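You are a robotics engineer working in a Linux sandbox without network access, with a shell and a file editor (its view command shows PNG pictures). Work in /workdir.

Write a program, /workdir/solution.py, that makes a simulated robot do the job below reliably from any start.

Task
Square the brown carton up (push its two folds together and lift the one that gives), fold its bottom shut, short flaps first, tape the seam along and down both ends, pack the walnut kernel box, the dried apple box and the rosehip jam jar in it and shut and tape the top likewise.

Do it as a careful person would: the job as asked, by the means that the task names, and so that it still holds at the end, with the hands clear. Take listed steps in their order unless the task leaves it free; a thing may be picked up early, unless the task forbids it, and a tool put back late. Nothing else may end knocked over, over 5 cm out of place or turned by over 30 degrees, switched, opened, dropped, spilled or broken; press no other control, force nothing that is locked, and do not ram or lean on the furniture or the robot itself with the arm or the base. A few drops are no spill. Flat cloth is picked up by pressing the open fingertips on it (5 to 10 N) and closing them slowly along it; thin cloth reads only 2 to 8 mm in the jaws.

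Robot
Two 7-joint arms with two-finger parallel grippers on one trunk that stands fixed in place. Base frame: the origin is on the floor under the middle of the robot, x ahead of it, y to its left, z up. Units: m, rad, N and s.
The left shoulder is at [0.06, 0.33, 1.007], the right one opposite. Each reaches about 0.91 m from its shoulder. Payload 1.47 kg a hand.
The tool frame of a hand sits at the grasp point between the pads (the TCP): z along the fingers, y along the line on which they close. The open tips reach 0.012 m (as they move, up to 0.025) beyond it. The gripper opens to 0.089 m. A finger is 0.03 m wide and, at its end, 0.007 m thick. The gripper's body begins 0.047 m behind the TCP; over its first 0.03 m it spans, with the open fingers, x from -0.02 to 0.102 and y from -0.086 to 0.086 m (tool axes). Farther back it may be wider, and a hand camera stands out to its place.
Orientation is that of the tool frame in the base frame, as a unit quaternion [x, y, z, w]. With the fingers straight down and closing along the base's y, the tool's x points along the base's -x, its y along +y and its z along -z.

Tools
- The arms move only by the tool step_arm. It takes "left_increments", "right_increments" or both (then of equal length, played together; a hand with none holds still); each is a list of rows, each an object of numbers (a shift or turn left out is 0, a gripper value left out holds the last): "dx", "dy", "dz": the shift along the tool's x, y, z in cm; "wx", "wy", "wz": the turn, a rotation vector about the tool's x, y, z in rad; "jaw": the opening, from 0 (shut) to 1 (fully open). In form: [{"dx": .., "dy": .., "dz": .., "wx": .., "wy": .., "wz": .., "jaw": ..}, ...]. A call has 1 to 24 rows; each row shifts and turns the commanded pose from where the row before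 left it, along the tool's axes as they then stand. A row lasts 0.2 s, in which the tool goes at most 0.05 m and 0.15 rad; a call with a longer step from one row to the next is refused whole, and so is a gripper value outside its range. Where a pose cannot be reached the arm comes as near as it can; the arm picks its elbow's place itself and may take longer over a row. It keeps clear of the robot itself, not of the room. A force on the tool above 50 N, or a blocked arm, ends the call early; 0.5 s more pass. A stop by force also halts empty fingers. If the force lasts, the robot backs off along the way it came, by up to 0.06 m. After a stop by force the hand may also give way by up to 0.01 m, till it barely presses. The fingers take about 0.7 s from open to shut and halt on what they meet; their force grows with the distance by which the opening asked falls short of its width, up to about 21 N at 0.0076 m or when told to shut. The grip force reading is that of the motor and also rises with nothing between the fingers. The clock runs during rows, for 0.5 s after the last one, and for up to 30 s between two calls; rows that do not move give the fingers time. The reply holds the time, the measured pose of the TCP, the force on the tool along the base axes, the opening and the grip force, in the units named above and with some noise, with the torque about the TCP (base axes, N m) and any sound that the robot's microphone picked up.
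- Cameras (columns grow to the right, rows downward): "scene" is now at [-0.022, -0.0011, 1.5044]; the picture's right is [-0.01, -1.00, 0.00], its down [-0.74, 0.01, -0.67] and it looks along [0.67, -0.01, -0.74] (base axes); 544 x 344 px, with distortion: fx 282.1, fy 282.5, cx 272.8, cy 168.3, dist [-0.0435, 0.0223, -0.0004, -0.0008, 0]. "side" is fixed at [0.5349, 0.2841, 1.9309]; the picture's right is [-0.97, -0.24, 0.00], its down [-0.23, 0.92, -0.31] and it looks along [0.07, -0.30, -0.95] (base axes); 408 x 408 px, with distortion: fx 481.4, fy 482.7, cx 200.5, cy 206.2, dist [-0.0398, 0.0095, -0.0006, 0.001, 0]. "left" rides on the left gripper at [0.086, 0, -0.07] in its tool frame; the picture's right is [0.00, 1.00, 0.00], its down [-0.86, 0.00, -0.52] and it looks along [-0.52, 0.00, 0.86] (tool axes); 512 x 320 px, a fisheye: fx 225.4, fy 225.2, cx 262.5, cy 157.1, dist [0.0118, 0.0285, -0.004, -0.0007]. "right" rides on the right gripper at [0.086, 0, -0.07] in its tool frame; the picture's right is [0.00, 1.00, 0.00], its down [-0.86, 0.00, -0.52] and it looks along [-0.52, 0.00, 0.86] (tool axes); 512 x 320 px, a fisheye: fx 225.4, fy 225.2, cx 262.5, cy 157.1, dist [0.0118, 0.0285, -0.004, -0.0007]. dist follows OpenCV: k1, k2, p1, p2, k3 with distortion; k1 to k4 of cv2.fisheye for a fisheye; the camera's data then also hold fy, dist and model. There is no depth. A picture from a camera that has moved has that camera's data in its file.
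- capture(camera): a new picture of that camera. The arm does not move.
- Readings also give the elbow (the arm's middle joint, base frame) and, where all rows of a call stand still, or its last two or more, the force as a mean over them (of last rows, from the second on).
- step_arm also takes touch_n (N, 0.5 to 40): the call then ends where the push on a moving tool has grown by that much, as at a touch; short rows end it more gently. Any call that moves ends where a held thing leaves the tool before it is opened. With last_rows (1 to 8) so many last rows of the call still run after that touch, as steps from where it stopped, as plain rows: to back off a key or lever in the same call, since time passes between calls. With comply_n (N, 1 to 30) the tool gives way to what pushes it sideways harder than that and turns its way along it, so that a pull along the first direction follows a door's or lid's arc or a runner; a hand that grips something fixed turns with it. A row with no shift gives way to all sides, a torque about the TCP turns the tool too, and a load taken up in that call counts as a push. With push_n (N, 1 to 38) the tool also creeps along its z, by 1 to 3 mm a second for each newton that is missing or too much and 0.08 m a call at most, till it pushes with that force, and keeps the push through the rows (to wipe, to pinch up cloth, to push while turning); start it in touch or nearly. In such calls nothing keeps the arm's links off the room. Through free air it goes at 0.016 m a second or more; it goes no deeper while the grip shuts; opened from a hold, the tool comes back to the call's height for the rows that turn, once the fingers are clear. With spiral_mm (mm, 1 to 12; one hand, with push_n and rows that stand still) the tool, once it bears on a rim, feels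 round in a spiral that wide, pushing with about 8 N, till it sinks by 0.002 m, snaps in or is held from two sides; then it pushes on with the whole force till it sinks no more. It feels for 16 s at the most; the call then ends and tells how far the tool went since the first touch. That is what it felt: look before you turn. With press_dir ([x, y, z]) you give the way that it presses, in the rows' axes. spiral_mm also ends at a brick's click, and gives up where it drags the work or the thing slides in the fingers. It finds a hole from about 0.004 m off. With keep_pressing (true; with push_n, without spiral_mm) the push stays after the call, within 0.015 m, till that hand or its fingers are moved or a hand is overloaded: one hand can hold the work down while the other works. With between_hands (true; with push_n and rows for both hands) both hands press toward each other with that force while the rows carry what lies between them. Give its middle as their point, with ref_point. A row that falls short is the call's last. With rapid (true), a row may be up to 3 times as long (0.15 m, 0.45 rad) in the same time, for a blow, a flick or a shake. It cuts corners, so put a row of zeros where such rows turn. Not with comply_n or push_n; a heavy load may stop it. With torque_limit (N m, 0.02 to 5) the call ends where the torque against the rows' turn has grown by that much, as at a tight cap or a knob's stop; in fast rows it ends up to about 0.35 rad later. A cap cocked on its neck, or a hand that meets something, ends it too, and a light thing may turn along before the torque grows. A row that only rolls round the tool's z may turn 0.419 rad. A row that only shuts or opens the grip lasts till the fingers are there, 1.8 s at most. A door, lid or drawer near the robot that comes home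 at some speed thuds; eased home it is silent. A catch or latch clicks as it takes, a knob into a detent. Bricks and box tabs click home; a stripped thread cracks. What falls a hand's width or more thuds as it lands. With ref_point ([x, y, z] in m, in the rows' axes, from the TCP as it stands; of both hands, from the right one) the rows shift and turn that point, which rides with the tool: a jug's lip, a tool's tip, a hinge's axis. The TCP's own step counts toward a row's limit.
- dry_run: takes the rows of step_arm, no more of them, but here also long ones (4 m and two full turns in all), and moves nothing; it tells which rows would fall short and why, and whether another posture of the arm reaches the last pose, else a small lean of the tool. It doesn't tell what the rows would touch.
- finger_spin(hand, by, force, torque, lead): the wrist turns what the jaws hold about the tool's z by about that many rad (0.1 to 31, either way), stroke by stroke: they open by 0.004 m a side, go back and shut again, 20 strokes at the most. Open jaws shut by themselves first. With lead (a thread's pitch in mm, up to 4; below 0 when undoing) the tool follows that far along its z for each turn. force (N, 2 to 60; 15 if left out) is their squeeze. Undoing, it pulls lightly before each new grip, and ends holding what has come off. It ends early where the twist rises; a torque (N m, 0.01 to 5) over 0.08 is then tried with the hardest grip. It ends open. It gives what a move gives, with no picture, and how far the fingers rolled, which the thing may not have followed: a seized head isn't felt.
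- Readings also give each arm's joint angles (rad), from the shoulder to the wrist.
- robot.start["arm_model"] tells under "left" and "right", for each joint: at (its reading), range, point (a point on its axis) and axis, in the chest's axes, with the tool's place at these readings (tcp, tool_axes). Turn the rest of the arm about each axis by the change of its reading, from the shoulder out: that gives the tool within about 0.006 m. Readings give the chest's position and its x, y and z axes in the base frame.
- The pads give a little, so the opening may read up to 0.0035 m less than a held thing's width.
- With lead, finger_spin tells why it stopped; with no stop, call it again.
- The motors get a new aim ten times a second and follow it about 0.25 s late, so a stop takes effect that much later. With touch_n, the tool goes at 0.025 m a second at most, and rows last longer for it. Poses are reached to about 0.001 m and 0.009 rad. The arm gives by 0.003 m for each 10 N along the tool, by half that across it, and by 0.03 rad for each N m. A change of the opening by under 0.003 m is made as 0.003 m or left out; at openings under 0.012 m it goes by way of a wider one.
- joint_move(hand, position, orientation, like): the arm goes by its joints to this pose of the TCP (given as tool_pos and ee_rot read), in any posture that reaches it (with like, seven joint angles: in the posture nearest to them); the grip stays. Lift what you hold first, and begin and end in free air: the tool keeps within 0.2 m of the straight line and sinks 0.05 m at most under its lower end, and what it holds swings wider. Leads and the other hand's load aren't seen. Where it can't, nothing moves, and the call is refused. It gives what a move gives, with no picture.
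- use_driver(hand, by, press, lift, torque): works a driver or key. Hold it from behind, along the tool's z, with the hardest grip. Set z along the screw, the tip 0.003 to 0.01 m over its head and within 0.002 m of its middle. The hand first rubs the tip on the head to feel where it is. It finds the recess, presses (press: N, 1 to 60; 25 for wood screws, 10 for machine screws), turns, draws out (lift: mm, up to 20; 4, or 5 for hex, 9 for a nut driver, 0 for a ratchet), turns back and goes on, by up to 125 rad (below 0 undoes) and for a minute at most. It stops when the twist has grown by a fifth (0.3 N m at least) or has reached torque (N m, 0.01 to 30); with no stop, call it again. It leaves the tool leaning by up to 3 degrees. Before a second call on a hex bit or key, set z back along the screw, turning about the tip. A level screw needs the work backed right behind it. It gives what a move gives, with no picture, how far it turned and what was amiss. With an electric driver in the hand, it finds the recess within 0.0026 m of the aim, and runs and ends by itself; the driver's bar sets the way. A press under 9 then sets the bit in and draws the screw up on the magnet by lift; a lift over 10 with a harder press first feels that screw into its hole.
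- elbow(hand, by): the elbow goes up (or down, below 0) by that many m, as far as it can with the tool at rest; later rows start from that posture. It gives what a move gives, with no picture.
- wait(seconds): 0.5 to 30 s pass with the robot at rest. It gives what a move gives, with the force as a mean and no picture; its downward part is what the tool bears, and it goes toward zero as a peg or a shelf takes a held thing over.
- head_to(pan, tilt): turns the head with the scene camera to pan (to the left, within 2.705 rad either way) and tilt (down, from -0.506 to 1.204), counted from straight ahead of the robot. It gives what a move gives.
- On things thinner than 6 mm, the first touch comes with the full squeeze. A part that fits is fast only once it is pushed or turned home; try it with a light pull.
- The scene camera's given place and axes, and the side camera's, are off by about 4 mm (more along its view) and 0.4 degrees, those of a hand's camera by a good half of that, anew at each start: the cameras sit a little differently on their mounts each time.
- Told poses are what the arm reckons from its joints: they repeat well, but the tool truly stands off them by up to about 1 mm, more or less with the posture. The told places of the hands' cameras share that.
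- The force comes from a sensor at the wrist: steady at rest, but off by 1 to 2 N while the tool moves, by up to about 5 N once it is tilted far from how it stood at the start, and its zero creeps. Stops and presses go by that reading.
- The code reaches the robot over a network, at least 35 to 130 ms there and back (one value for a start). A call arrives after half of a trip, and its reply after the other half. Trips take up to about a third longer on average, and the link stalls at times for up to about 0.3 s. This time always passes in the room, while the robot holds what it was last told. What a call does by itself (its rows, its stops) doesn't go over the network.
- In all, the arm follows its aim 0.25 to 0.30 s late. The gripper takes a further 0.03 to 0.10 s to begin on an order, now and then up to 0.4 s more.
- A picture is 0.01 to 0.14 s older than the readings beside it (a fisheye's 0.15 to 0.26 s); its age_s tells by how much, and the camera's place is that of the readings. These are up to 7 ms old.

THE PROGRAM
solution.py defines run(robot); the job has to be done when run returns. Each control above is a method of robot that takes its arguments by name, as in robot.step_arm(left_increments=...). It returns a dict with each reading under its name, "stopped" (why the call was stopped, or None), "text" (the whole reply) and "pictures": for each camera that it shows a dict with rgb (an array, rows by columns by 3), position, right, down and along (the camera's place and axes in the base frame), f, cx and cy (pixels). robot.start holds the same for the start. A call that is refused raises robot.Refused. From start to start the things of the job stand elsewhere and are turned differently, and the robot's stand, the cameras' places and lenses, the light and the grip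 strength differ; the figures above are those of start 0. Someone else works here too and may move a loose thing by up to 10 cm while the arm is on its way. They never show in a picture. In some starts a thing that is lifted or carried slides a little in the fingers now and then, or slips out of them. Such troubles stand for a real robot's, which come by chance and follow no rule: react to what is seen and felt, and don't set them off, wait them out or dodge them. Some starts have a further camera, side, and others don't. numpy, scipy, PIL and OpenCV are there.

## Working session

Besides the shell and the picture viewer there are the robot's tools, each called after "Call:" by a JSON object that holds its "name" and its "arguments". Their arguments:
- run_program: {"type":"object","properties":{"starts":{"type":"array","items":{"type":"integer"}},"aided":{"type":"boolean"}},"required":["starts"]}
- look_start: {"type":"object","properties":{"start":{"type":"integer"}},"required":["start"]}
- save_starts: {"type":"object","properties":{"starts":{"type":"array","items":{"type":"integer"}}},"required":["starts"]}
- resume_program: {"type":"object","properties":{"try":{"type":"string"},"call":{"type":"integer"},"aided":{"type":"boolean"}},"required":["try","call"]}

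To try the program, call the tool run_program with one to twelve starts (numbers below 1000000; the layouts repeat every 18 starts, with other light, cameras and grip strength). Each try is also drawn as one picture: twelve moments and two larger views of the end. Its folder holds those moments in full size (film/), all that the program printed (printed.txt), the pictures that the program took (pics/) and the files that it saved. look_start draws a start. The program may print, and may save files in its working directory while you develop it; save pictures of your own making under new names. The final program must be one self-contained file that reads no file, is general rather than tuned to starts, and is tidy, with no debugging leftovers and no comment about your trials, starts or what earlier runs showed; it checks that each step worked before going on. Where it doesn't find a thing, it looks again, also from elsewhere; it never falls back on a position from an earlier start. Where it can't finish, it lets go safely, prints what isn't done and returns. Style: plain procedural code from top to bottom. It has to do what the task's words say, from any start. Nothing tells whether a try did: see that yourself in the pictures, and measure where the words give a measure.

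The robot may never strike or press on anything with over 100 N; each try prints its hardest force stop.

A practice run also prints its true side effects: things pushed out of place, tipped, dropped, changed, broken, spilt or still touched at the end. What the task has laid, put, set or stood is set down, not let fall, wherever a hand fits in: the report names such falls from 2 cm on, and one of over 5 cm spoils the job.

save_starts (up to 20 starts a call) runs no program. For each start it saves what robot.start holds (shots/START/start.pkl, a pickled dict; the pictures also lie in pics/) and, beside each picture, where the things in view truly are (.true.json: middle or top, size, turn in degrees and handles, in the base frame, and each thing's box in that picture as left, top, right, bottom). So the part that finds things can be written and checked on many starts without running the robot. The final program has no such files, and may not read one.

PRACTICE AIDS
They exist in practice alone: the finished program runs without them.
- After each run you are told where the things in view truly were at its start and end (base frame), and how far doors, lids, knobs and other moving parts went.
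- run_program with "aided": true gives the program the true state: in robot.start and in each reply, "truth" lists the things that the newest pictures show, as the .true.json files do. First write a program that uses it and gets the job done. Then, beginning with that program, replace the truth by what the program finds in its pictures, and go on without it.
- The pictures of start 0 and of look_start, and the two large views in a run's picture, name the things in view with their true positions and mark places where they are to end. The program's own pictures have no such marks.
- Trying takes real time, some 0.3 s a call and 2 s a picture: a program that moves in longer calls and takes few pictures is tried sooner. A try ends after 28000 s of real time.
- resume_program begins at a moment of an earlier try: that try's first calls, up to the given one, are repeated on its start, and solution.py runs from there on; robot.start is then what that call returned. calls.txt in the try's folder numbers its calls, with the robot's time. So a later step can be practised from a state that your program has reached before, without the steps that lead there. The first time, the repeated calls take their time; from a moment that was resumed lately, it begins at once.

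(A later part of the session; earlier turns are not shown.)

View /workdir/tmp/a.png

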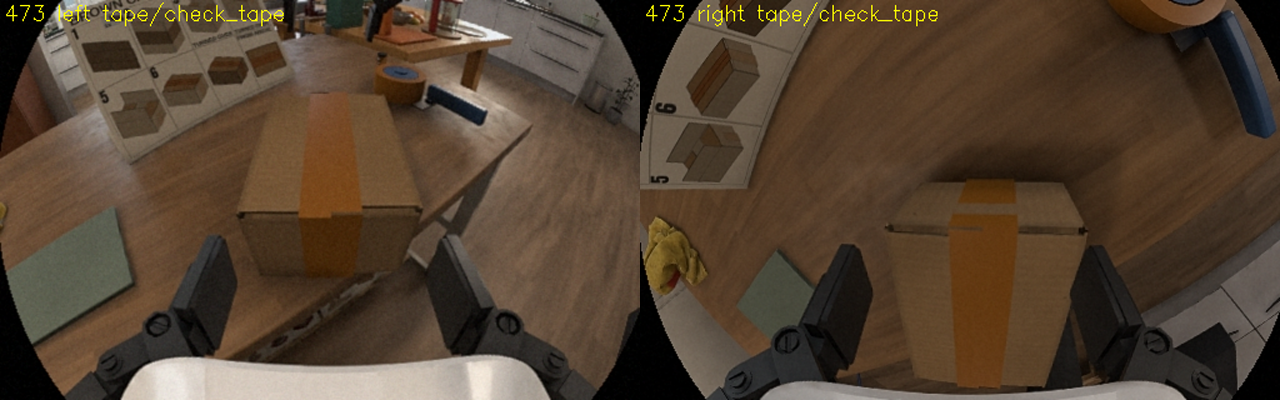

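```bash
cd /workdir && wc -l src/*.py && cat src/a_core.py
```

```text
  464 src/a_core.py
  377 src/b_see.py
  756 src/c_job.py
   74 src/dbg.py
  124 src/fake.py
    3 src/t.py
 1798 total
"""Makes up a flat carton, tapes its bottom, packs three goods in it and tapes its top.

A pose is a pair (position, rotation matrix) in the base frame. The carton's axes are
ex (across the seam, away from the robot) and ey (along the seam, to the left).
"""
import re

import cv2
import numpy as np
from scipy.spatial.transform import Rotation

X, Y, Z = np.eye(3)
HANDS = ('left', 'right')
TIP = np.array([0, 0, 0.025])           # end of the shut fingers, in the tool's axes
CAMERA = np.array([0.086, 0, -0.07])     # the hand camera, in the tool's axes
FULL_JAW = 0.0887
ARM_LENGTH = 0.635                      # from the shoulder to the wrist, nearly stretched

TABLE = 0.74
LENGTH, WIDTH, HEIGHT, FLAP = 0.2, 0.143, 0.096, 0.07
WALL_SPAN = 0.14                        # a short wall, from crease to crease
BOTTOM_UP, UPRIGHT = 0.167, 0.098       # height of the upper creases over the table
FLOOR = 0.008                           # height of the inner bottom over the table
BOARD = TABLE + 0.009
SPOT, SPOT_HEADING = np.array([0.61, -0.2, TABLE]), 54     # where both arms can work on the standing carton
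GUN_SPOT = np.array([0.66, -0.52, TABLE])     # where the tape gun is set right in the fingers
CARTON, GUN, JAR = 'carton', 'tape gun', 'rosehip jam jar'
GOODS = {'walnut kernel box': (0.085, 0.052, 0.040),
         'dried apple box': (0.095, 0.055, 0.036),
         JAR: (0.052, 0.052, 0.064)}
PINCH, PACKING_SLIDE = 0.015, 0.065
SPLAY_MOST, SPLAY, SPLAY_REST = -108, -82, -57      # the near top flap: overbent, held open, let go
GUN_TILT = 12                           # the fingers lean toward the tape gun's head by this angle
ROLLER = np.array([0.186, 0.034, 0.003])    # the gun's roller from the grasp point: ahead, to the right, down
HUB = np.array([0.082, -0.028, -0.023])     # the top of the roll's hub, likewise
ROLLER_RADIUS, HUB_RADIUS, ROLL_RADIUS = 0.012, 0.037, 0.054
COLOURS = {'red': (0.85, 0.26, 0.25, 0.13), 'green': (-0.14, 0.52, 0.14, 0.17),     # log(R/G), log(G/B) and their spreads
           'gold': (0.24, 0.9, 0.14, 0.22), 'jam': (0.68, 0.42, 0.18, 0.16),
           'blue': (-0.3, -0.3, 0.22, 0.18), 'orange': (0.53, 0.95, 0.14, 0.25)}

link = {}       # the robot and what it told last
aim = {}        # the commanded pose of each hand
arms = {}       # the joints of each arm
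laden = {}      # what each hand holds
seen = {}       # the place and heading in which each thing was seen last
heard = set()   # the sounds that were picked up
borrowed = {}   # the grasp in which the tape gun was taken, until it is laid back


class GiveUp(Exception):
    """A step of the job cannot be done."""


# ---------------------------------------------------------------- geometry

def vec(*values):
    return np.array(values, float)


def unit(v):
    return np.asarray(v, float) / np.linalg.norm(v)


def sin(degrees):
    return np.sin(np.radians(degrees))


def cos(degrees):
    return np.cos(np.radians(degrees))


def turn(axis, degrees):
    return cv2.Rodrigues(np.asarray(axis, float) * np.radians(degrees))[0]


def turn_vector(rotation):
    return Rotation.from_matrix(rotation).as_rotvec()


def heading_of(v):
    return float(np.degrees(np.arctan2(v[1], v[0])))


def wrap(degrees, period=360):
    return (degrees + period / 2) % period - period / 2


def pointing(heading, down=0):
    return vec(cos(heading) * cos(down), sin(heading) * cos(down), -sin(down))


def axes(heading):
    return pointing(heading), pointing(heading + 90)


def tool(fingers, camera):
    """The orientation with the fingers along one direction and the camera toward another."""
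    z = unit(fingers)
    y = unit(np.cross(z, camera))
    return np.column_stack([np.cross(y, z), y, z])


def placed(point, rotation, spot=TIP):
    """The pose that brings a spot of the tool to a point."""
    return point - rotation @ spot, rotation


def tip_on(point, normal, rotation):
    """The pose in which the shut fingertips touch a face at a point."""
    half = 0.015 * abs(normal @ rotation[:, 0]) + 0.006 * abs(normal @ rotation[:, 1])
    return placed(point + half * normal, rotation)


def shifted(pose, by):
    return pose[0] + by, pose[1]


def backed(pose, by):
    return pose[0] - by * pose[1][:, 2], pose[1]


def tip_reach(width):
    """How far the fingertips reach beyond the grasp point at an opening."""
    return float(np.interp(width, [0, 0.02, 0.04, 0.06, 0.075, FULL_JAW],
                           [0.025, 0.0245, 0.023, 0.02, 0.0165, 0.012]))


def between(a, b, part):
    swing = Rotation.from_rotvec(turn_vector(a[1].T @ b[1]) * part).as_matrix()
    return a[0] + (b[0] - a[0]) * part, a[1] @ swing


def steps_needed(a, b, step, swing):
    return max(1, int(np.ceil(max(np.linalg.norm(b[0] - a[0]) / step,
                                  np.linalg.norm(turn_vector(a[1].T @ b[1])) / swing))))


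# ---------------------------------------------------------------- the arms

def read_arms(start):
    chest = np.array(start['chest position'])
    for hand, model in start['arm_model'].items():
        arms[hand] = dict(at=np.array(model['at']), limits=np.array(model['range']),
                          points=np.array(model['point']) + chest,
                          axes=np.array([unit(a) for a in model['axis']]),
                          tcp=np.array(model['tcp']) + chest,
                          rotation=Rotation.from_matrix(np.array(model['tool_axes']).T).as_matrix())


def forward(hand, joints):
    """The tool's pose and the joints' points and axes at these joint angles."""
    arm = arms[hand]
    rotation, shift = np.eye(3), np.zeros(3)
    points, directions = np.zeros((7, 3)), np.zeros((7, 3))
    for i in range(7):
        points[i], directions[i] = rotation @ arm['points'][i] + shift, rotation @ arm['axes'][i]
        swing = cv2.Rodrigues(directions[i] * (joints[i] - arm['at'][i]))[0]
        rotation, shift = swing @ rotation, swing @ (shift - points[i]) + points[i]
    return (rotation @ arm['tcp'] + shift, rotation @ arm['rotation']), points, directions


def elbow_axes(hand, points):
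    """Up and outward, seen across the line from the shoulder to the wrist."""
    line = unit(points[5] - points[1])
    up = unit(Z - line * line[2])
    return up, np.cross(up, line) * (1 if hand == 'left' else -1)


def solve(hand, target, joints, rounds=15, elbow=None):
    """The joint angles nearest to the given ones that reach a pose, and by how much they miss it.

    With elbow, the elbow also leans outward by that many degrees.
    """
    for _ in range(rounds):
        (position, rotation), points, directions = forward(hand, joints)
        error = np.r_[target[0] - position, 0.3 * turn_vector(target[1] @ rotation.T)]
        jacobian = np.vstack([np.cross(directions, position - points).T, 0.3 * directions.T])
        if elbow is not None:
            up, outward = elbow_axes(hand, points)
            across = outward * cos(elbow) - up * sin(elbow)
            error = np.r_[error, (points[1] - points[3]) @ across]
            jacobian = np.vstack([jacobian, np.r_[np.cross(directions[:3], points[3] - points[:3]) @ across, np.zeros(4)]])
        miss = np.linalg.norm(error)
        if miss < 2e-4:
            break
        change = jacobian.T @ np.linalg.solve(jacobian @ jacobian.T + (1e-5 + 0.02 * miss) * np.eye(len(error)), error)
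        joints = joints + change * min(1, 0.4 / np.abs(change).max())
    return joints, miss


def postures(hand, pose):
    """Joint angles for a pose, with the elbow more or less outward and the wrist bent either way."""
    reach = backed(pose, 0.29)[0] - arms[hand]['points'][1]
    inward = np.radians(heading_of(reach)) * (-1 if hand == 'left' else 1)
    for elbow in (10, 25, 42, 60):
        joints, miss = solve(hand, pose, vec(inward - 0.6, 0.6, 0.8, 1.7, -0.5, 1, 0), 60, elbow)
        flipped, flipped_miss = solve(hand, pose, joints * vec(1, 1, 1, 1, 1, -1, 1) + np.pi * vec(0, 0, 0, 0, 1, 0, 1), 60, elbow)
        for found, error in ((joints, miss), (flipped, flipped_miss)):
            if error < 1e-3:
                yield wrap(found, 2 * np.pi)


def ease(hand, joints, path):
    """How far, at the worst, the arm stays from its limits, its dead points and the table along a path."""
    low, high = arms[hand]['limits'].T
    worst = []
    for last, target in zip(path[:1] + path, path):
        count = steps_needed(last, target, 0.04, 0.2)
        for i in range(count):
            joints, miss = solve(hand, between(last, target, (i + 1) / count), joints)
            if miss > 1e-3:
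                return -1
            points = forward(hand, joints)[1]
            up, outward = elbow_axes(hand, points)
            lean = np.arctan2((points[3] - points[1]) @ outward, (points[3] - points[1]) @ up)
            worst.append(min((joints - low).min(), (high - joints).min(), joints[3] - 0.5, lean + 0.35, 1.75 - lean,
                             0.15 + abs(joints[1]), 0.15 + abs(joints[5]),
                             10 * max(0.45 - points[5, 0], points[5, 2] - TABLE - 0.125)))
    return min(worst) + 0.1 * np.mean(worst)


# ---------------------------------------------------------------- moving

def call(name, **arguments):
    reply = getattr(link['robot'], name)(**arguments)
    if name != 'capture':
        link['reply'] = reply
        heard.update(re.findall(r'\w+', ' '.join(re.findall('heard:(.*)', reply['text']))))
    return reply


def reading(hand, name):
    return link['reply'][hand + '_' + name]


def pose_of(hand):
    return np.array(reading(hand, 'tool_pos')), Rotation.from_quat(reading(hand, 'ee_rot')).as_matrix()


def force_on(hand):
    return np.array(reading(hand, 'wrist_force'))


def tip_of(hand):
    position, rotation = pose_of(hand)
    return position + rotation @ TIP


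def rows_to(hand, poses, jaw):
    """The rows that take a hand's commanded pose through these poses."""
    rows = []
    for target in poses:
        position, rotation = aim[hand]
        values = np.r_[100 * rotation.T @ (target[0] - position), turn_vector(rotation.T @ target[1])]
        rows.append(dict(zip(('dx', 'dy', 'dz', 'wx', 'wy', 'wz'), np.round(values, 6).tolist())))
        if jaw is not None:
            rows[-1]['jaw'] = min(1.0, float(jaw) / FULL_JAW)
        aim[hand] = target
    return rows


def trouble_of(stop):
    """Words for a stop. If a thing slipped from a hand, notes that it has to be looked for below that hand."""
    for hand, name in list(laden.items()):
        if 'left the tool' in stop and (hand + ' hand' in stop or len(laden) == 1):
            place, heading = seen[name]
            seen[name] = np.r_[aim[hand][0][:2], place[2]], heading
            del laden[hand]
            return 'the %s slipped from the fingers' % name
    return 'the arms were stopped: ' + stop


def move(left=None, right=None, step=0.04, swing=0.13, rest=0, left_jaw=None, right_jaw=None, touch=None):
    """Takes each hand through its poses, in step with the other. True if a touch ended it."""
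    paths = {hand: path if isinstance(path, list) else [path]
             for hand, path in zip(HANDS, (left, right)) if path is not None}
    jaws = dict(left=left_jaw, right=right_jaw)
    for hand in HANDS:
        if jaws[hand]:
            laden.pop(hand, None)
    poses, last = {hand: [] for hand in paths}, dict(aim)
    for i in range(max(len(path) for path in paths.values())):
        targets = {hand: path[min(i, len(path) - 1)] for hand, path in paths.items()}
        count = max(steps_needed(last[hand], targets[hand], step, swing) for hand in paths)
        for hand in paths:
            poses[hand] += [between(last[hand], targets[hand], (j + 1) / count) for j in range(count)]
        last = targets
    for hand in paths:
        poses[hand] += [last[hand]] * rest
    for first in range(0, len(poses[hand]), 24):
        arguments = {hand + '_increments': rows_to(hand, poses[hand][first:first + 24], jaws[hand]) for hand in paths}
        reply = call('step_arm', **arguments, **({} if touch is None else {'touch_n': touch}))
        stop, wanted = reply['stopped'], dict(aim)
        if stop:
            aim.update({hand: pose_of(hand) for hand in HANDS})
            if touch is not None and 'as was asked' in stop:
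                return True
            if 'left the tool' not in stop or any(hand + ' hand' in stop for hand in laden):
                raise GiveUp(trouble_of(stop))
            done = first + int(re.search(r'\d+', stop)[0]) - 1
            remaining = [poses[hand][done:] if hand in paths else wanted[hand] for hand in HANDS]
            return move(*remaining, step, swing, 0, left_jaw, right_jaw, touch)
        for hand in paths:
            if hand + ' hand out of reach' in reply['text']:
                aim[hand] = pose_of(hand)
                if np.linalg.norm(wanted[hand][0] - aim[hand][0]) > 0.015:
                    raise GiveUp('the %s hand cannot reach its place' % hand)
    return False


def go(hand, path, jaw=None, **options):
    return move(**{hand: path, hand + '_jaw': jaw}, **options)


def shift(hand, by, **options):
    return go(hand, shifted(aim[hand], by), **options)


def grip(hand, opening):
    """Sets the jaws, waits for them and tells their opening."""
    go(hand, aim[hand], jaw=opening, rest=5)
    return reading(hand, 'width')


def take(hand, name, least, most):
    """Shuts the jaws on a thing, and checks by their opening that they have it."""
    if not least < grip(hand, 0) < most:
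        raise GiveUp('the %s hand missed the %s' % (hand, name))
    laden[hand] = name


def feel(hand, by, force=2.0):
    """Moves slowly until the hand touches something. True if it did. The other hand keeps its push."""
    other = HANDS[hand == 'left']
    pushing_toward = aim[other]
    touched = shift(hand, by, step=0.003, touch=force)
    if np.linalg.norm(pushing_toward[0] - aim[other][0]) > 0.002:
        go(other, pushing_toward, step=0.005)
    return touched


def steady_force(hand):
    go(hand, aim[hand], rest=3)
    return force_on(hand)


def press(hand, direction, force, zero, depth=0.03):
    """Leans along a direction until the hand pushes with this force. True if it does."""
    gone = 0
    for _ in range(8):
        missing = force + (force_on(hand) - zero) @ direction
        if abs(missing) < 1.5:
            return True
        more = float(np.clip(0.0007 * missing, -0.008, min(0.008, depth - gone)))
        gone += more
        shift(hand, more * direction, step=0.004, rest=3)
    return False


def lowest(hand, joints):
    """The height of the lowest part of the hand, or of the tape gun in it."""
    position, rotation = forward(hand, joints)[0]
    spots = [2 * TIP, 1.2 * CAMERA, vec(0, 0.08, -0.06), vec(0, -0.08, -0.06)]
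    if hand == 'right' and hand in laden:
        spots += [turn(Y, -tilt) @ (1.1 * ROLLER) for tilt in (GUN_TILT, 45)]
    return position[2] + min(rotation[2] @ spot for spot in spots)


def swing_to(hand, goal):
    """Takes the arm through free air to these joint angles. Where the hand would dip on the way, the shoulder lifts it."""
    for step in (0.6, 0.3, 0.15, 0.15):
        start = np.array(reading(hand, 'joint angles'))

        def way(part, lift):
            return start + (goal - start) * part - lift * sin(180 * part) * np.eye(7)[1]

        floor = min(lowest(hand, start), lowest(hand, goal), 1.0) - 0.01
        lift = max(np.arange(0, 1.1, 0.1), key=lambda lift: min(
            [floor] + [lowest(hand, way(part, lift)) for part in np.linspace(0.1, 0.9, 9)]))
        count = int(max(np.abs(goal - start).max(), 4 * lift) / step) + 1
        for joints in (way((i + 1) / count, lift) for i in range(count)):
            pose = forward(hand, joints)[0]
            try:
                reply = call('joint_move', hand=hand, position=pose[0].tolist(), like=joints.tolist(),
                             orientation=Rotation.from_matrix(pose[1]).as_quat().tolist())
            except link['robot'].Refused as refusal:
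                note('refused', hand, joints, refusal)
                if step > 0.15:
                    break
                continue
            aim[hand] = pose
            if reply['stopped']:
                aim.update({hand: pose_of(hand) for hand in HANDS})
                raise GiveUp(trouble_of(reply['stopped']))
        if np.abs(goal - reading(hand, 'joint angles')).max() < 0.25:
            return
    raise GiveUp('the %s arm did not get into its posture' % hand)


def plan(hand, paths):
    """The ease of the easiest of these paths, its number and the best posture to begin it in."""
    choices = [(ease(hand, joints, path), i, joints) for i, path in enumerate(paths) for joints in postures(hand, path[0])]
    return max(choices, key=lambda choice: choice[0], default=(-1, 0, None))


def enter(hand, *paths):
    """Swings the arm to the start of the easiest of these paths, in the best posture for it. Tells which."""
    score, i, joints = plan(hand, paths)
    if score < 0.06 or link.get("verbose"): note('enter', hand, i, score, joints)
    if score < 0:
        raise GiveUp('the %s hand cannot reach its work' % hand)
    swing_to(hand, joints)
    return i


def rise(hand, height=1.08):
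    """Lifts the hand, and draws it in as far as the arm's length asks."""
    lift = max(0, height - aim[hand][0][2]) * Z
    points = forward(hand, reading(hand, 'joint angles'))[1]
    wrist = points[5] + lift - points[1]
    excess = np.linalg.norm(wrist[:2]) - np.sqrt(ARM_LENGTH ** 2 - wrist[2] ** 2)
    shift(hand, lift - max(0, excess) * pointing(heading_of(wrist)))


def park(hand):
    """Lifts the hand clear and swings it out of the head camera's view."""
    rise(hand)
    swing_to(hand, vec(-1.3, 0.25, 0.8, 1.7, -0.2, 1.5, -0.4))


def withdraw(hand):
    """Lifts the hand clear. It lets go of what it holds, but for the tape gun."""
    if laden.get(hand) == GUN:
        return rise(hand, 1.2)
    if hand in laden:
        grip(hand, min(FULL_JAW, reading(hand, 'width') + 0.02))
    if aim[hand][0][2] < 1.0:
        go(hand, backed(aim[hand], 0.05), step=0.02)
        rise(hand, 1.04)


def attempt(hands, step, *arguments):
    """Does a step. If it goes wrong, takes these hands clear and begins it anew."""
    for tries_left in (3, 2, 1, 0):
        try:
            return step(*arguments)
        except GiveUp as trouble:
            if not tries_left:
                raise
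            print('Trying again, because %s.' % trouble)
            for hand in hands:
                withdraw(hand)


def view_from(hand, point, distance=0.31):
    """Brings the hand's camera to a clear view of a point."""
    outward = heading_of(point - arms[hand]['points'][1])
    for lean in (15, 30, 45):
        views = [[placed(point - distance * pointing(heading, 105 - lean),
                         tool(pointing(heading, 90 - lean), pointing(heading)), CAMERA)]
                 for heading in outward + vec(0, -25, 25)]
        if plan(hand, views)[0] > 0.3:
            break
    enter(hand, *views)
```

```bash
cd /workdir && cat src/c_job.py | head -330
```

```text
# ---------------------------------------------------------------- squaring the carton

def fold_arc(angle):
    """The way from the lower crease of the right wall to its upper one."""
    return WALL_SPAN * (Z * sin(angle) - Y * cos(angle))


def leaning(fold, angle):
    """The pose in which the right fingertips hold the right wall at an angle to the table."""
    lean, over = np.interp(angle, [30, 100], [0, 22]), np.interp(angle, [80, 110], [0, 1])
    point = fold - LENGTH * Y - 0.008 * X + (0.007 * over - 0.004) * Z + fold_arc(angle) * (1 - 0.09 * over)
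    return placed(point - 0.003 * (Y * sin(angle) + Z * cos(angle)),
                  tool(-Z * cos(lean) + Y * sin(lean) + 0.15 * X, X), vec(0, -0.006, 0.025))


def push_folds(place, heading):
    """Pushes the two folds together and lifts the right one.

    On the way the carton is turned square to the table and slid clear of the goods.
    """
    ex, ey = axes(heading)
    fold = place + (LENGTH / 2 - 0.001) * ey
    middle = fold - (LENGTH + WALL_SPAN) / 2 * ey
    end = middle + (LENGTH + WALL_SPAN) / 2 * Y
    room = min([seen[name][0][1] - 0.045 - end[1] for name in GOODS if abs(seen[name][0][0] - end[0]) < 0.17], default=1)
    slide = vec(0.65 - end[0], -np.clip(0.125 - room, 0, 0.07), 0)

    def carried(pose, part=1):
        swing = turn(Z, -heading * part)
        return middle + swing @ (pose[0] - middle) + slide * part, swing @ pose[1]

    left_spot, right_spot = vec(-0.008, 0.006, 0.025), vec(-0.008, -0.006, 0.025)
    left = placed(fold - 0.015 * ex + 0.005 * ey, tool(-Z - 0.16 * ey + 0.27 * ex, ex), left_spot)
    right = placed(fold - 0.015 * ex - (LENGTH + WALL_SPAN + 0.012) * ey,
                   tool(-Z - 0.09 * ey + 0.18 * ex, ex), right_spot)
    leant = tool(-Z - 0.7 * Y + 0.2 * X, X)
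    enter('left', [shifted(left, 0.2 * Z - 0.04 * ex), left, carried(left), (carried(left)[0], leant)])
    enter('right', [shifted(right, 0.2 * Z - 0.04 * ex), right, leaning(end + slide, 85), leaning(end + slide, 135)])
    move([shifted(left, 0.1 * Z), shifted(left, 0.02 * Z)], [shifted(right, 0.1 * Z), shifted(right, 0.02 * Z)],
         left_jaw=0, right_jaw=0, rest=1)
    correction = confirm(CARTON, lying_shape(2), *HANDS)[0] - place
    move(shifted(aim['left'], correction), shifted(aim['right'], correction))
    if not any(feel('left', (TABLE - 0.005 - tip_of('left')[2]) * Z) and tip_of('left')[2] < TABLE + 0.0055 for _ in range(2)):
        raise GiveUp('the left fingertips did not get down beside the fold')
    quiet('left tip', tip_of('left'))
    if feel('right', -0.0135 * Z) or not feel('right', 0.04 * ey, 4):
        raise GiveUp('the right fingertips did not find the fold')
    left, right = aim['left'], aim['right']

    def squeezed(angle, squeeze):
        part = np.clip((angle - 14) / 38, 0, 1)
        lift = turn(Z, heading) @ (fold_arc(angle) - fold_arc(2))
        return carried(shifted(left, -squeeze / 2 * ey), part), carried(shifted(right, lift + squeeze / 2 * ey), part)

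    stages = [squeezed(*stage) for stage in ((3, 0.012), (5, 0.024), (8, 0.032), (14, 0.03), (22, 0.018),
                                             (32, 0.01), (42, 0.007), (52, 0.005))]
    move([stage[0] for stage in stages], [stage[1] for stage in stages], step=0.006, rest=3)
    if not 2 < (force_on('left') - force_on('right'))[1] / 2 < 14:
        raise GiveUp('the fold did not give')
    go('left', placed(aim['left'][0] + aim['left'][1] @ left_spot + 0.004 * Z, leant, left_spot))
    go('right', [squeezed(angle, 0.004)[1] for angle in (62, 72, 80, 85)], step=0.01, rest=1)
    go('right', [squeezed(angle, 0.004)[1] for angle in (70, 55)], step=0.015)
    go('right', [shifted(aim['right'], fold_arc(angle) - fold_arc(55) - 0.002 * Y) for angle in (40, 25)], step=0.015)
    position, rotation = pose_of('left')
    move(shifted(aim['left'], 0.02 * Y + 0.1 * Z), shifted(aim['right'], -0.015 * Y))
    rise('left')
    seen[CARTON] = vec(end[0] + slide[0] + correction[0], (position + rotation @ left_spot)[1] - LENGTH / 2, TABLE), 0


def overbend_walls(place, angle):
    """Pins the lowest flap and leans the walls from their angle far past square, so that they spring back to it."""
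    fold = place + LENGTH / 2 * Y
    pin = placed(fold - 0.125 * Y - (HEIGHT / 2 + FLAP - 0.015) * X + 0.009 * Z,
                 tool(pointing(-15, 28), Z), vec(-0.015, 0, 0.025))
    before = shifted(pin, -0.04 * X)
    way = [shifted(before, 0.2 * Z + 0.06 * Y), shifted(before, 0.05 * Z), before]
    enter('left', way + [pin])
    go('left', way, jaw=0.012)
    go('left', pin, step=0.02)
    if not feel('left', -0.02 * Z, 3):
        raise GiveUp('the lowest flap was not found')
    pinning = shifted(aim['left'], -0.009 * Z - 0.004 * X)
    go('right', shifted(leaning(fold, angle - 3), -0.014 * Y))
    go('left', pinning, step=0.01, rest=3)
    zero = force_on('right')
    if not feel('right', 0.035 * Y, 3):
        raise GiveUp('the upper fold was not found')
    found = aim['right'][0] - leaning(fold, angle)[0] + 0.003 * Y
    go('right', [shifted(leaning(fold, angle), found * max(0, 1.3 - angle / 80))
                 for angle in range(angle + 4, 131, 10)], step=0.015, rest=3)
    for angle in range(133, 146, 3):
        go('right', leaning(fold, angle), rest=3)
        if np.linalg.norm(force_on('right') - zero) > 10:
            break
    go('right', [leaning(fold, angle) for angle in range(130, 59, -10)], step=0.02)
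    shift('right', -0.03 * Y + 0.06 * Z)
    go('left', [shifted(pin, 0.004 * Z), before], step=0.02)
    go('left', [shifted(before, -0.03 * X), shifted(before, -0.03 * X + 0.25 * Z + 0.06 * Y)])
    park('right')


def square_up():
    """Makes the flat carton a square tube, and checks that it stays one."""
    push_folds(*find(CARTON, lying_shape(2), 'right'))
    overbend_walls(seen[CARTON][0], 26)
    pictures = look('left')
    if not sight(CARTON, lying_shape(85), pictures):
        raise GiveUp('the carton did not stay square')


def stand_carton():
    """Takes the lying tube by its uppermost flap and stands it, bottom up, at the work spot."""
    place, heading = seen[CARTON]
    spot, spot_heading = SPOT, SPOT_HEADING
    ex, ey = axes(heading)
    middle = place + 0.0745 * Z - 0.006 * ey
    reach, along = HEIGHT / 2 + FLAP - 0.008, 0.04
    edge = middle + WIDTH / 2 * Z - reach * ex + along * ey
    end = spot + WIDTH / 2 * axes(spot_heading)[0] + along * axes(spot_heading)[1]
    paths = []
    for slant in (-15, -30, -42):
        pinch = edge, tool(pointing(heading + slant), -ey)
        path = [shifted(backed(pinch, 0.07), 0.17 * Z), backed(pinch, 0.07), pinch]
        for part in np.linspace(0, 1, 7):
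            position = edge + (end - edge) * part ** 2
            position[2] = TABLE + 0.025 + (reach + HEIGHT / 2 + FLAP) * sin(90 * part) + WIDTH * cos(90 * part)
            path.append((position, turn(Z, (spot_heading - heading) * part ** 2) @ turn(ey, 90 * part) @ pinch[1]))
        paths.append(path)
    path = paths[enter('left', *paths)]
    go('left', path[1], jaw=0.04)
    confirm(CARTON, lying_shape(85), 'left')
    go('left', path[2], step=0.02)
    take('left', CARTON, 0.002, 0.007)
    go('left', path[3:], step=0.02, swing=0.09)
    shift('left', -0.012 * Z, rest=2)
    feel('left', -0.025 * Z, 1.5)
    grip('left', 0.035)
    go('left', backed(aim['left'], 0.07))
    rise('left')
    seen[CARTON] = SPOT, SPOT_HEADING
    if not sight(CARTON, standing_shape(BOTTOM_UP), look('left')):
        raise GiveUp('the carton does not stand')


# ---------------------------------------------------------------- folding the flaps

def flap_point(hinge, inward, angle, radius):
    """A point on a flap's outer face and that face's normal. The angle counts inward from upright."""
    normal = Z * sin(angle) - inward * cos(angle)
    return hinge + radius * (inward * sin(angle) + Z * cos(angle)) + 0.0015 * normal, normal


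def pushing(top, heading, side, angle):
    """The pose in which a hand holds its short flap at an angle; side is 1 for the left, -1 for the right."""
    ex, ey = axes(heading)
    rotation = tool(pointing(heading - 90, np.interp(angle, [30, 100, 114], [3, 19, 31])), Z) if side > 0 \
        else tool(-Z + np.interp(angle, [-22, 0], [0, 0.12]) * ey + np.interp(angle, [20, 70], [0.35, 0.12]) * ex, ex)
    return tip_on(*flap_point(top + side * LENGTH / 2 * ey - 0.004 * Z, -side * ey, angle, 0.056), rotation)


def twisting(top, heading, angle, along=0.083):
    """The pose in which the left hand has the end of the near long flap between its fingers."""
    ex, ey = axes(heading)
    outward = ex * sin(angle) + Z * cos(angle)
    return top - WIDTH / 2 * ex + 0.056 * outward + along * ey, tool(-ey, outward)


def drawing(top, heading, angle):
    """The pose in which the right fingertips hold the far long flap at an angle."""
    ex, ey = axes(heading)
    lean = np.interp(angle, [0, 80], [16, 0])
    point, normal = flap_point(top + WIDTH / 2 * ex, -ex, angle, np.interp(angle, [40, 90], [0.058, 0.052]))
    return tip_on(point, normal, tool(-Z * cos(lean) + ex * sin(lean) + 0.1 * ey, ex))


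def closing(top, heading, angle):
    """The pose in which the nearer of the parted left fingertips holds the near long flap at an angle."""
    ex, ey = axes(heading)
    point, _ = flap_point(top - WIDTH / 2 * ex + 0.065 * ey, ex, angle, 0.057)
    return placed(point + 0.0145 * ex, tool(pointing(heading - 90, 15 * sin(angle)), Z), vec(-0.015, 0, 0.0245))


def steadying(top, heading):
    """The pose in which the left fingertips hold the shut carton beside the seam."""
    ex, ey = axes(heading)
    return placed(top + 0.054 * ex + 0.02 * ey + 0.002 * Z, tool(pointing(heading - 130, 18), Z), vec(-0.015, 0, 0.025))


def reach_flaps(top, heading):
    """Brings both hands over the carton, in postures for all that follows until the tape is on."""
    ey = axes(heading)[1]
    enter('left', [shifted(pushing(top, heading, 1, -22), 0.12 * Z + 0.03 * ey), pushing(top, heading, 1, 114),
                   twisting(top, heading, 0, 0.138), twisting(top, heading, 62), closing(top, heading, 90),
                   steadying(top, heading)])
    enter('right', [shifted(pushing(top, heading, -1, -22), 0.09 * Z - 0.03 * axes(heading)[0]), pushing(top, heading, -1, 0),
                    pushing(top, heading, -1, 114), drawing(top, heading, -25), drawing(top, heading, 90)])


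def fold_short_flaps(top, heading):
    """Pushes both short flaps in at once, a little past level."""
    def both(*angles):
        return [[pushing(top, heading, side, angle) for angle in angles] for side in (1, -1)]

    move(*[[shifted(path[0], 0.05 * Z)] + path for path in both(-22)], left_jaw=0, right_jaw=0)
    move(*both(-15, 0, 15, 30, 45, 60, 75, 90, 100, 114), step=0.015, rest=4)
    pushes = [force_on(hand) for hand in HANDS]
    move(*both(100, 85, 65, 50), step=0.02)
    move(shifted(aim['left'], 0.03 * Z + 0.08 * axes(heading)[1]), shifted(aim['right'], 0.04 * Z), rest=4)
    quiet('short', [push - force_on(hand) for hand, push in zip(HANDS, pushes)])
    if any(np.linalg.norm(push - force_on(hand)) < 1 for hand, push in zip(HANDS, pushes)):
        raise GiveUp('a short flap was not felt')


def fold_long_flaps(top, heading, near_angle):
    """Draws the carton back to the work spot by the near long flap, and folds both long flaps over the short ones.

    Ends with the left fingertips holding the seam.
    """
    holding = SPOT + (top[2] - TABLE + 0.01) * Z + 0.028 * axes(SPOT_HEADING)[0], tool(-Z, axes(SPOT_HEADING)[0])
    move(twisting(top, heading, near_angle, 0.138), shifted(holding, 0.085 * Z - 0.015 * X), left_jaw=0.04, right_jaw=FULL_JAW, rest=2)
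    go('left', twisting(top, heading, near_angle), step=0.02)
    take('left', CARTON, 0.002, 0.007)
    seen[CARTON] = SPOT, SPOT_HEADING
    top, heading = top_of(top[2] - TABLE)
    go('left', twisting(top, heading, near_angle), step=0.005, swing=0.03, rest=1)
    go('right', [shifted(holding, 0.06 * Z), holding], step=0.015)
    go('left', [twisting(top, heading, angle) for angle in np.linspace(near_angle, 62, 9)], step=0.02, swing=0.08)
    shift('right', 0.085 * Z)
    go('right', [shifted(drawing(top, heading, -25), 0.04 * Z), drawing(top, heading, -25)], jaw=0, step=0.025)
    go('right', [drawing(top, heading, angle) for angle in range(-15, 91, 15)], step=0.015)
    shift('right', -0.002 * Z)
    go('left', [twisting(top, heading, angle) for angle in (50, 36)], step=0.01)
    grip('left', 0.022)
    go('left', closing(top, heading, 25), step=0.02)
    zero = steady_force('left')
    go('left', [closing(top, heading, angle) for angle in (30, 45, 60, 75, 90, 96)], step=0.015, rest=3)
    if not press('left', -Z, 13, zero):
        raise GiveUp('the long flaps are not held down')
    shift('right', 0.08 * Z)
    go('right', shifted(aim['right'], 0.08 * Z - 0.1 * Y - 0.05 * X))


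def top_of(height):
    return seen[CARTON][0] + height * Z, seen[CARTON][1]


def shut_flaps(height, near_angle):
    """Shuts the upper end, short flaps first, and keeps it shut with the left hand."""
    reach_flaps(*top_of(height))
    confirm(CARTON, standing_shape(height, (near_angle, 0, 0, 0)), *HANDS)
    fold_short_flaps(*top_of(height))
    if not sight(CARTON, standing_shape(height, (near_angle, 0, 56, 56)), look(*HANDS)):
        raise GiveUp('the carton with its short flaps folded was not seen')
    fold_long_flaps(*top_of(height), near_angle)
    if not sight(CARTON, standing_shape(height, (90, 90, 90, 90)), look(*HANDS), 0.03):
        raise GiveUp('the long flaps are not shut')


# ---------------------------------------------------------------- taping

def over_gun(hold):
    return [shifted(hold, 0.14 * Z - 0.02 * X), shifted(hold, 0.06 * Z), hold]


def gun_hold(handle, heading):
    return handle, tool(-Z, pointing(heading)) @ turn(Y, GUN_TILT)


def take_gun():
    """Lifts the tape gun by its handle. Tells how it shows in the hand's camera when it sits right."""
    hold = gun_hold(*find(GUN, gun_shape(), 'right'))
    enter('right', over_gun(hold))
    go('right', over_gun(hold)[1], jaw=0.045)
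    hold = gun_hold(*confirm(GUN, gun_shape(), 'right'))
    go('right', hold, step=0.02)
    take('right', GUN, 0.018, 0.026)
    borrowed.setdefault(GUN, (hold, seen[GUN]))
    seated = gun_in_hand()
    go('right', over_gun(hold)[1::-1], step=0.025)
    return seated


def lay_gun_back():
    """Lays the tape gun where it was taken. If it has slipped from the fingers, picks it up for that."""
    if GUN not in borrowed:
        return
    if 'right' not in laden:
        take_gun()
        rise('right')
    hold, place = borrowed[GUN]
    enter('right', [shifted(hold, 0.26 * Z - 0.05 * X), hold])
    go('right', over_gun(hold)[:2] + [shifted(hold, 0.008 * Z)], step=0.025, rest=2)
    feel('right', -0.009 * Z, 6)
    grip('right', 0.045)
    shift('right', 0.15 * Z)
    seen[GUN] = place
    del borrowed[GUN]


def gun_seat(seated):
    """Where the roller is from the grasp point, and by what angle the fingers lean against the gun."""
    slide, tilt = gun_in_hand()
    return ROLLER + (slide - seated[0]) * (1, 0, 1), GUN_TILT + tilt - seated[1]


def seat_gun(seated):
    """Lets the gun hang. If it has sagged in the fingers, rests its roller on the table and turns the hand back."""
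    def hanging(heading, height, tilt):
        gun = tool(pointing(heading, np.interp(height, [0.03, 0.1], [28, 10])), -Z)
        position, rotation = placed(GUN_SPOT + (height + ROLLER_RADIUS) * Z, gun, ROLLER)
        return position, rotation @ turn(Y, tilt)

    headings = 30, 45, 60
    heading = headings[enter('right', *[[hanging(heading, 0.07, GUN_TILT), hanging(heading, 0, 46), hanging(heading, 0, 2)]
                                        for heading in headings])]
    for _ in range(4):
        roller, tilt = gun_seat(seated)
        if 3 < tilt < 17:
            if np.linalg.norm(roller - ROLLER) < 0.014:
                return
            break
        go('right', [hanging(heading, 0.06, tilt), hanging(heading, 0.025 + roller[0] - ROLLER[0], tilt)], step=0.025, rest=2)
        if not feel('right', -0.04 * Z):
            raise GiveUp('the tape gun did not meet the table')
        position, rotation = shifted(aim['right'], -0.002 * Z)
        go('right', [(position, rotation), (position, rotation @ turn(Y, 7 - tilt))], swing=0.05, rest=3)
        quiet('seat', force_on('right'))
        go('right', [hanging(heading, height, GUN_TILT) for height in (0.03, 0.07)], step=0.025)
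```

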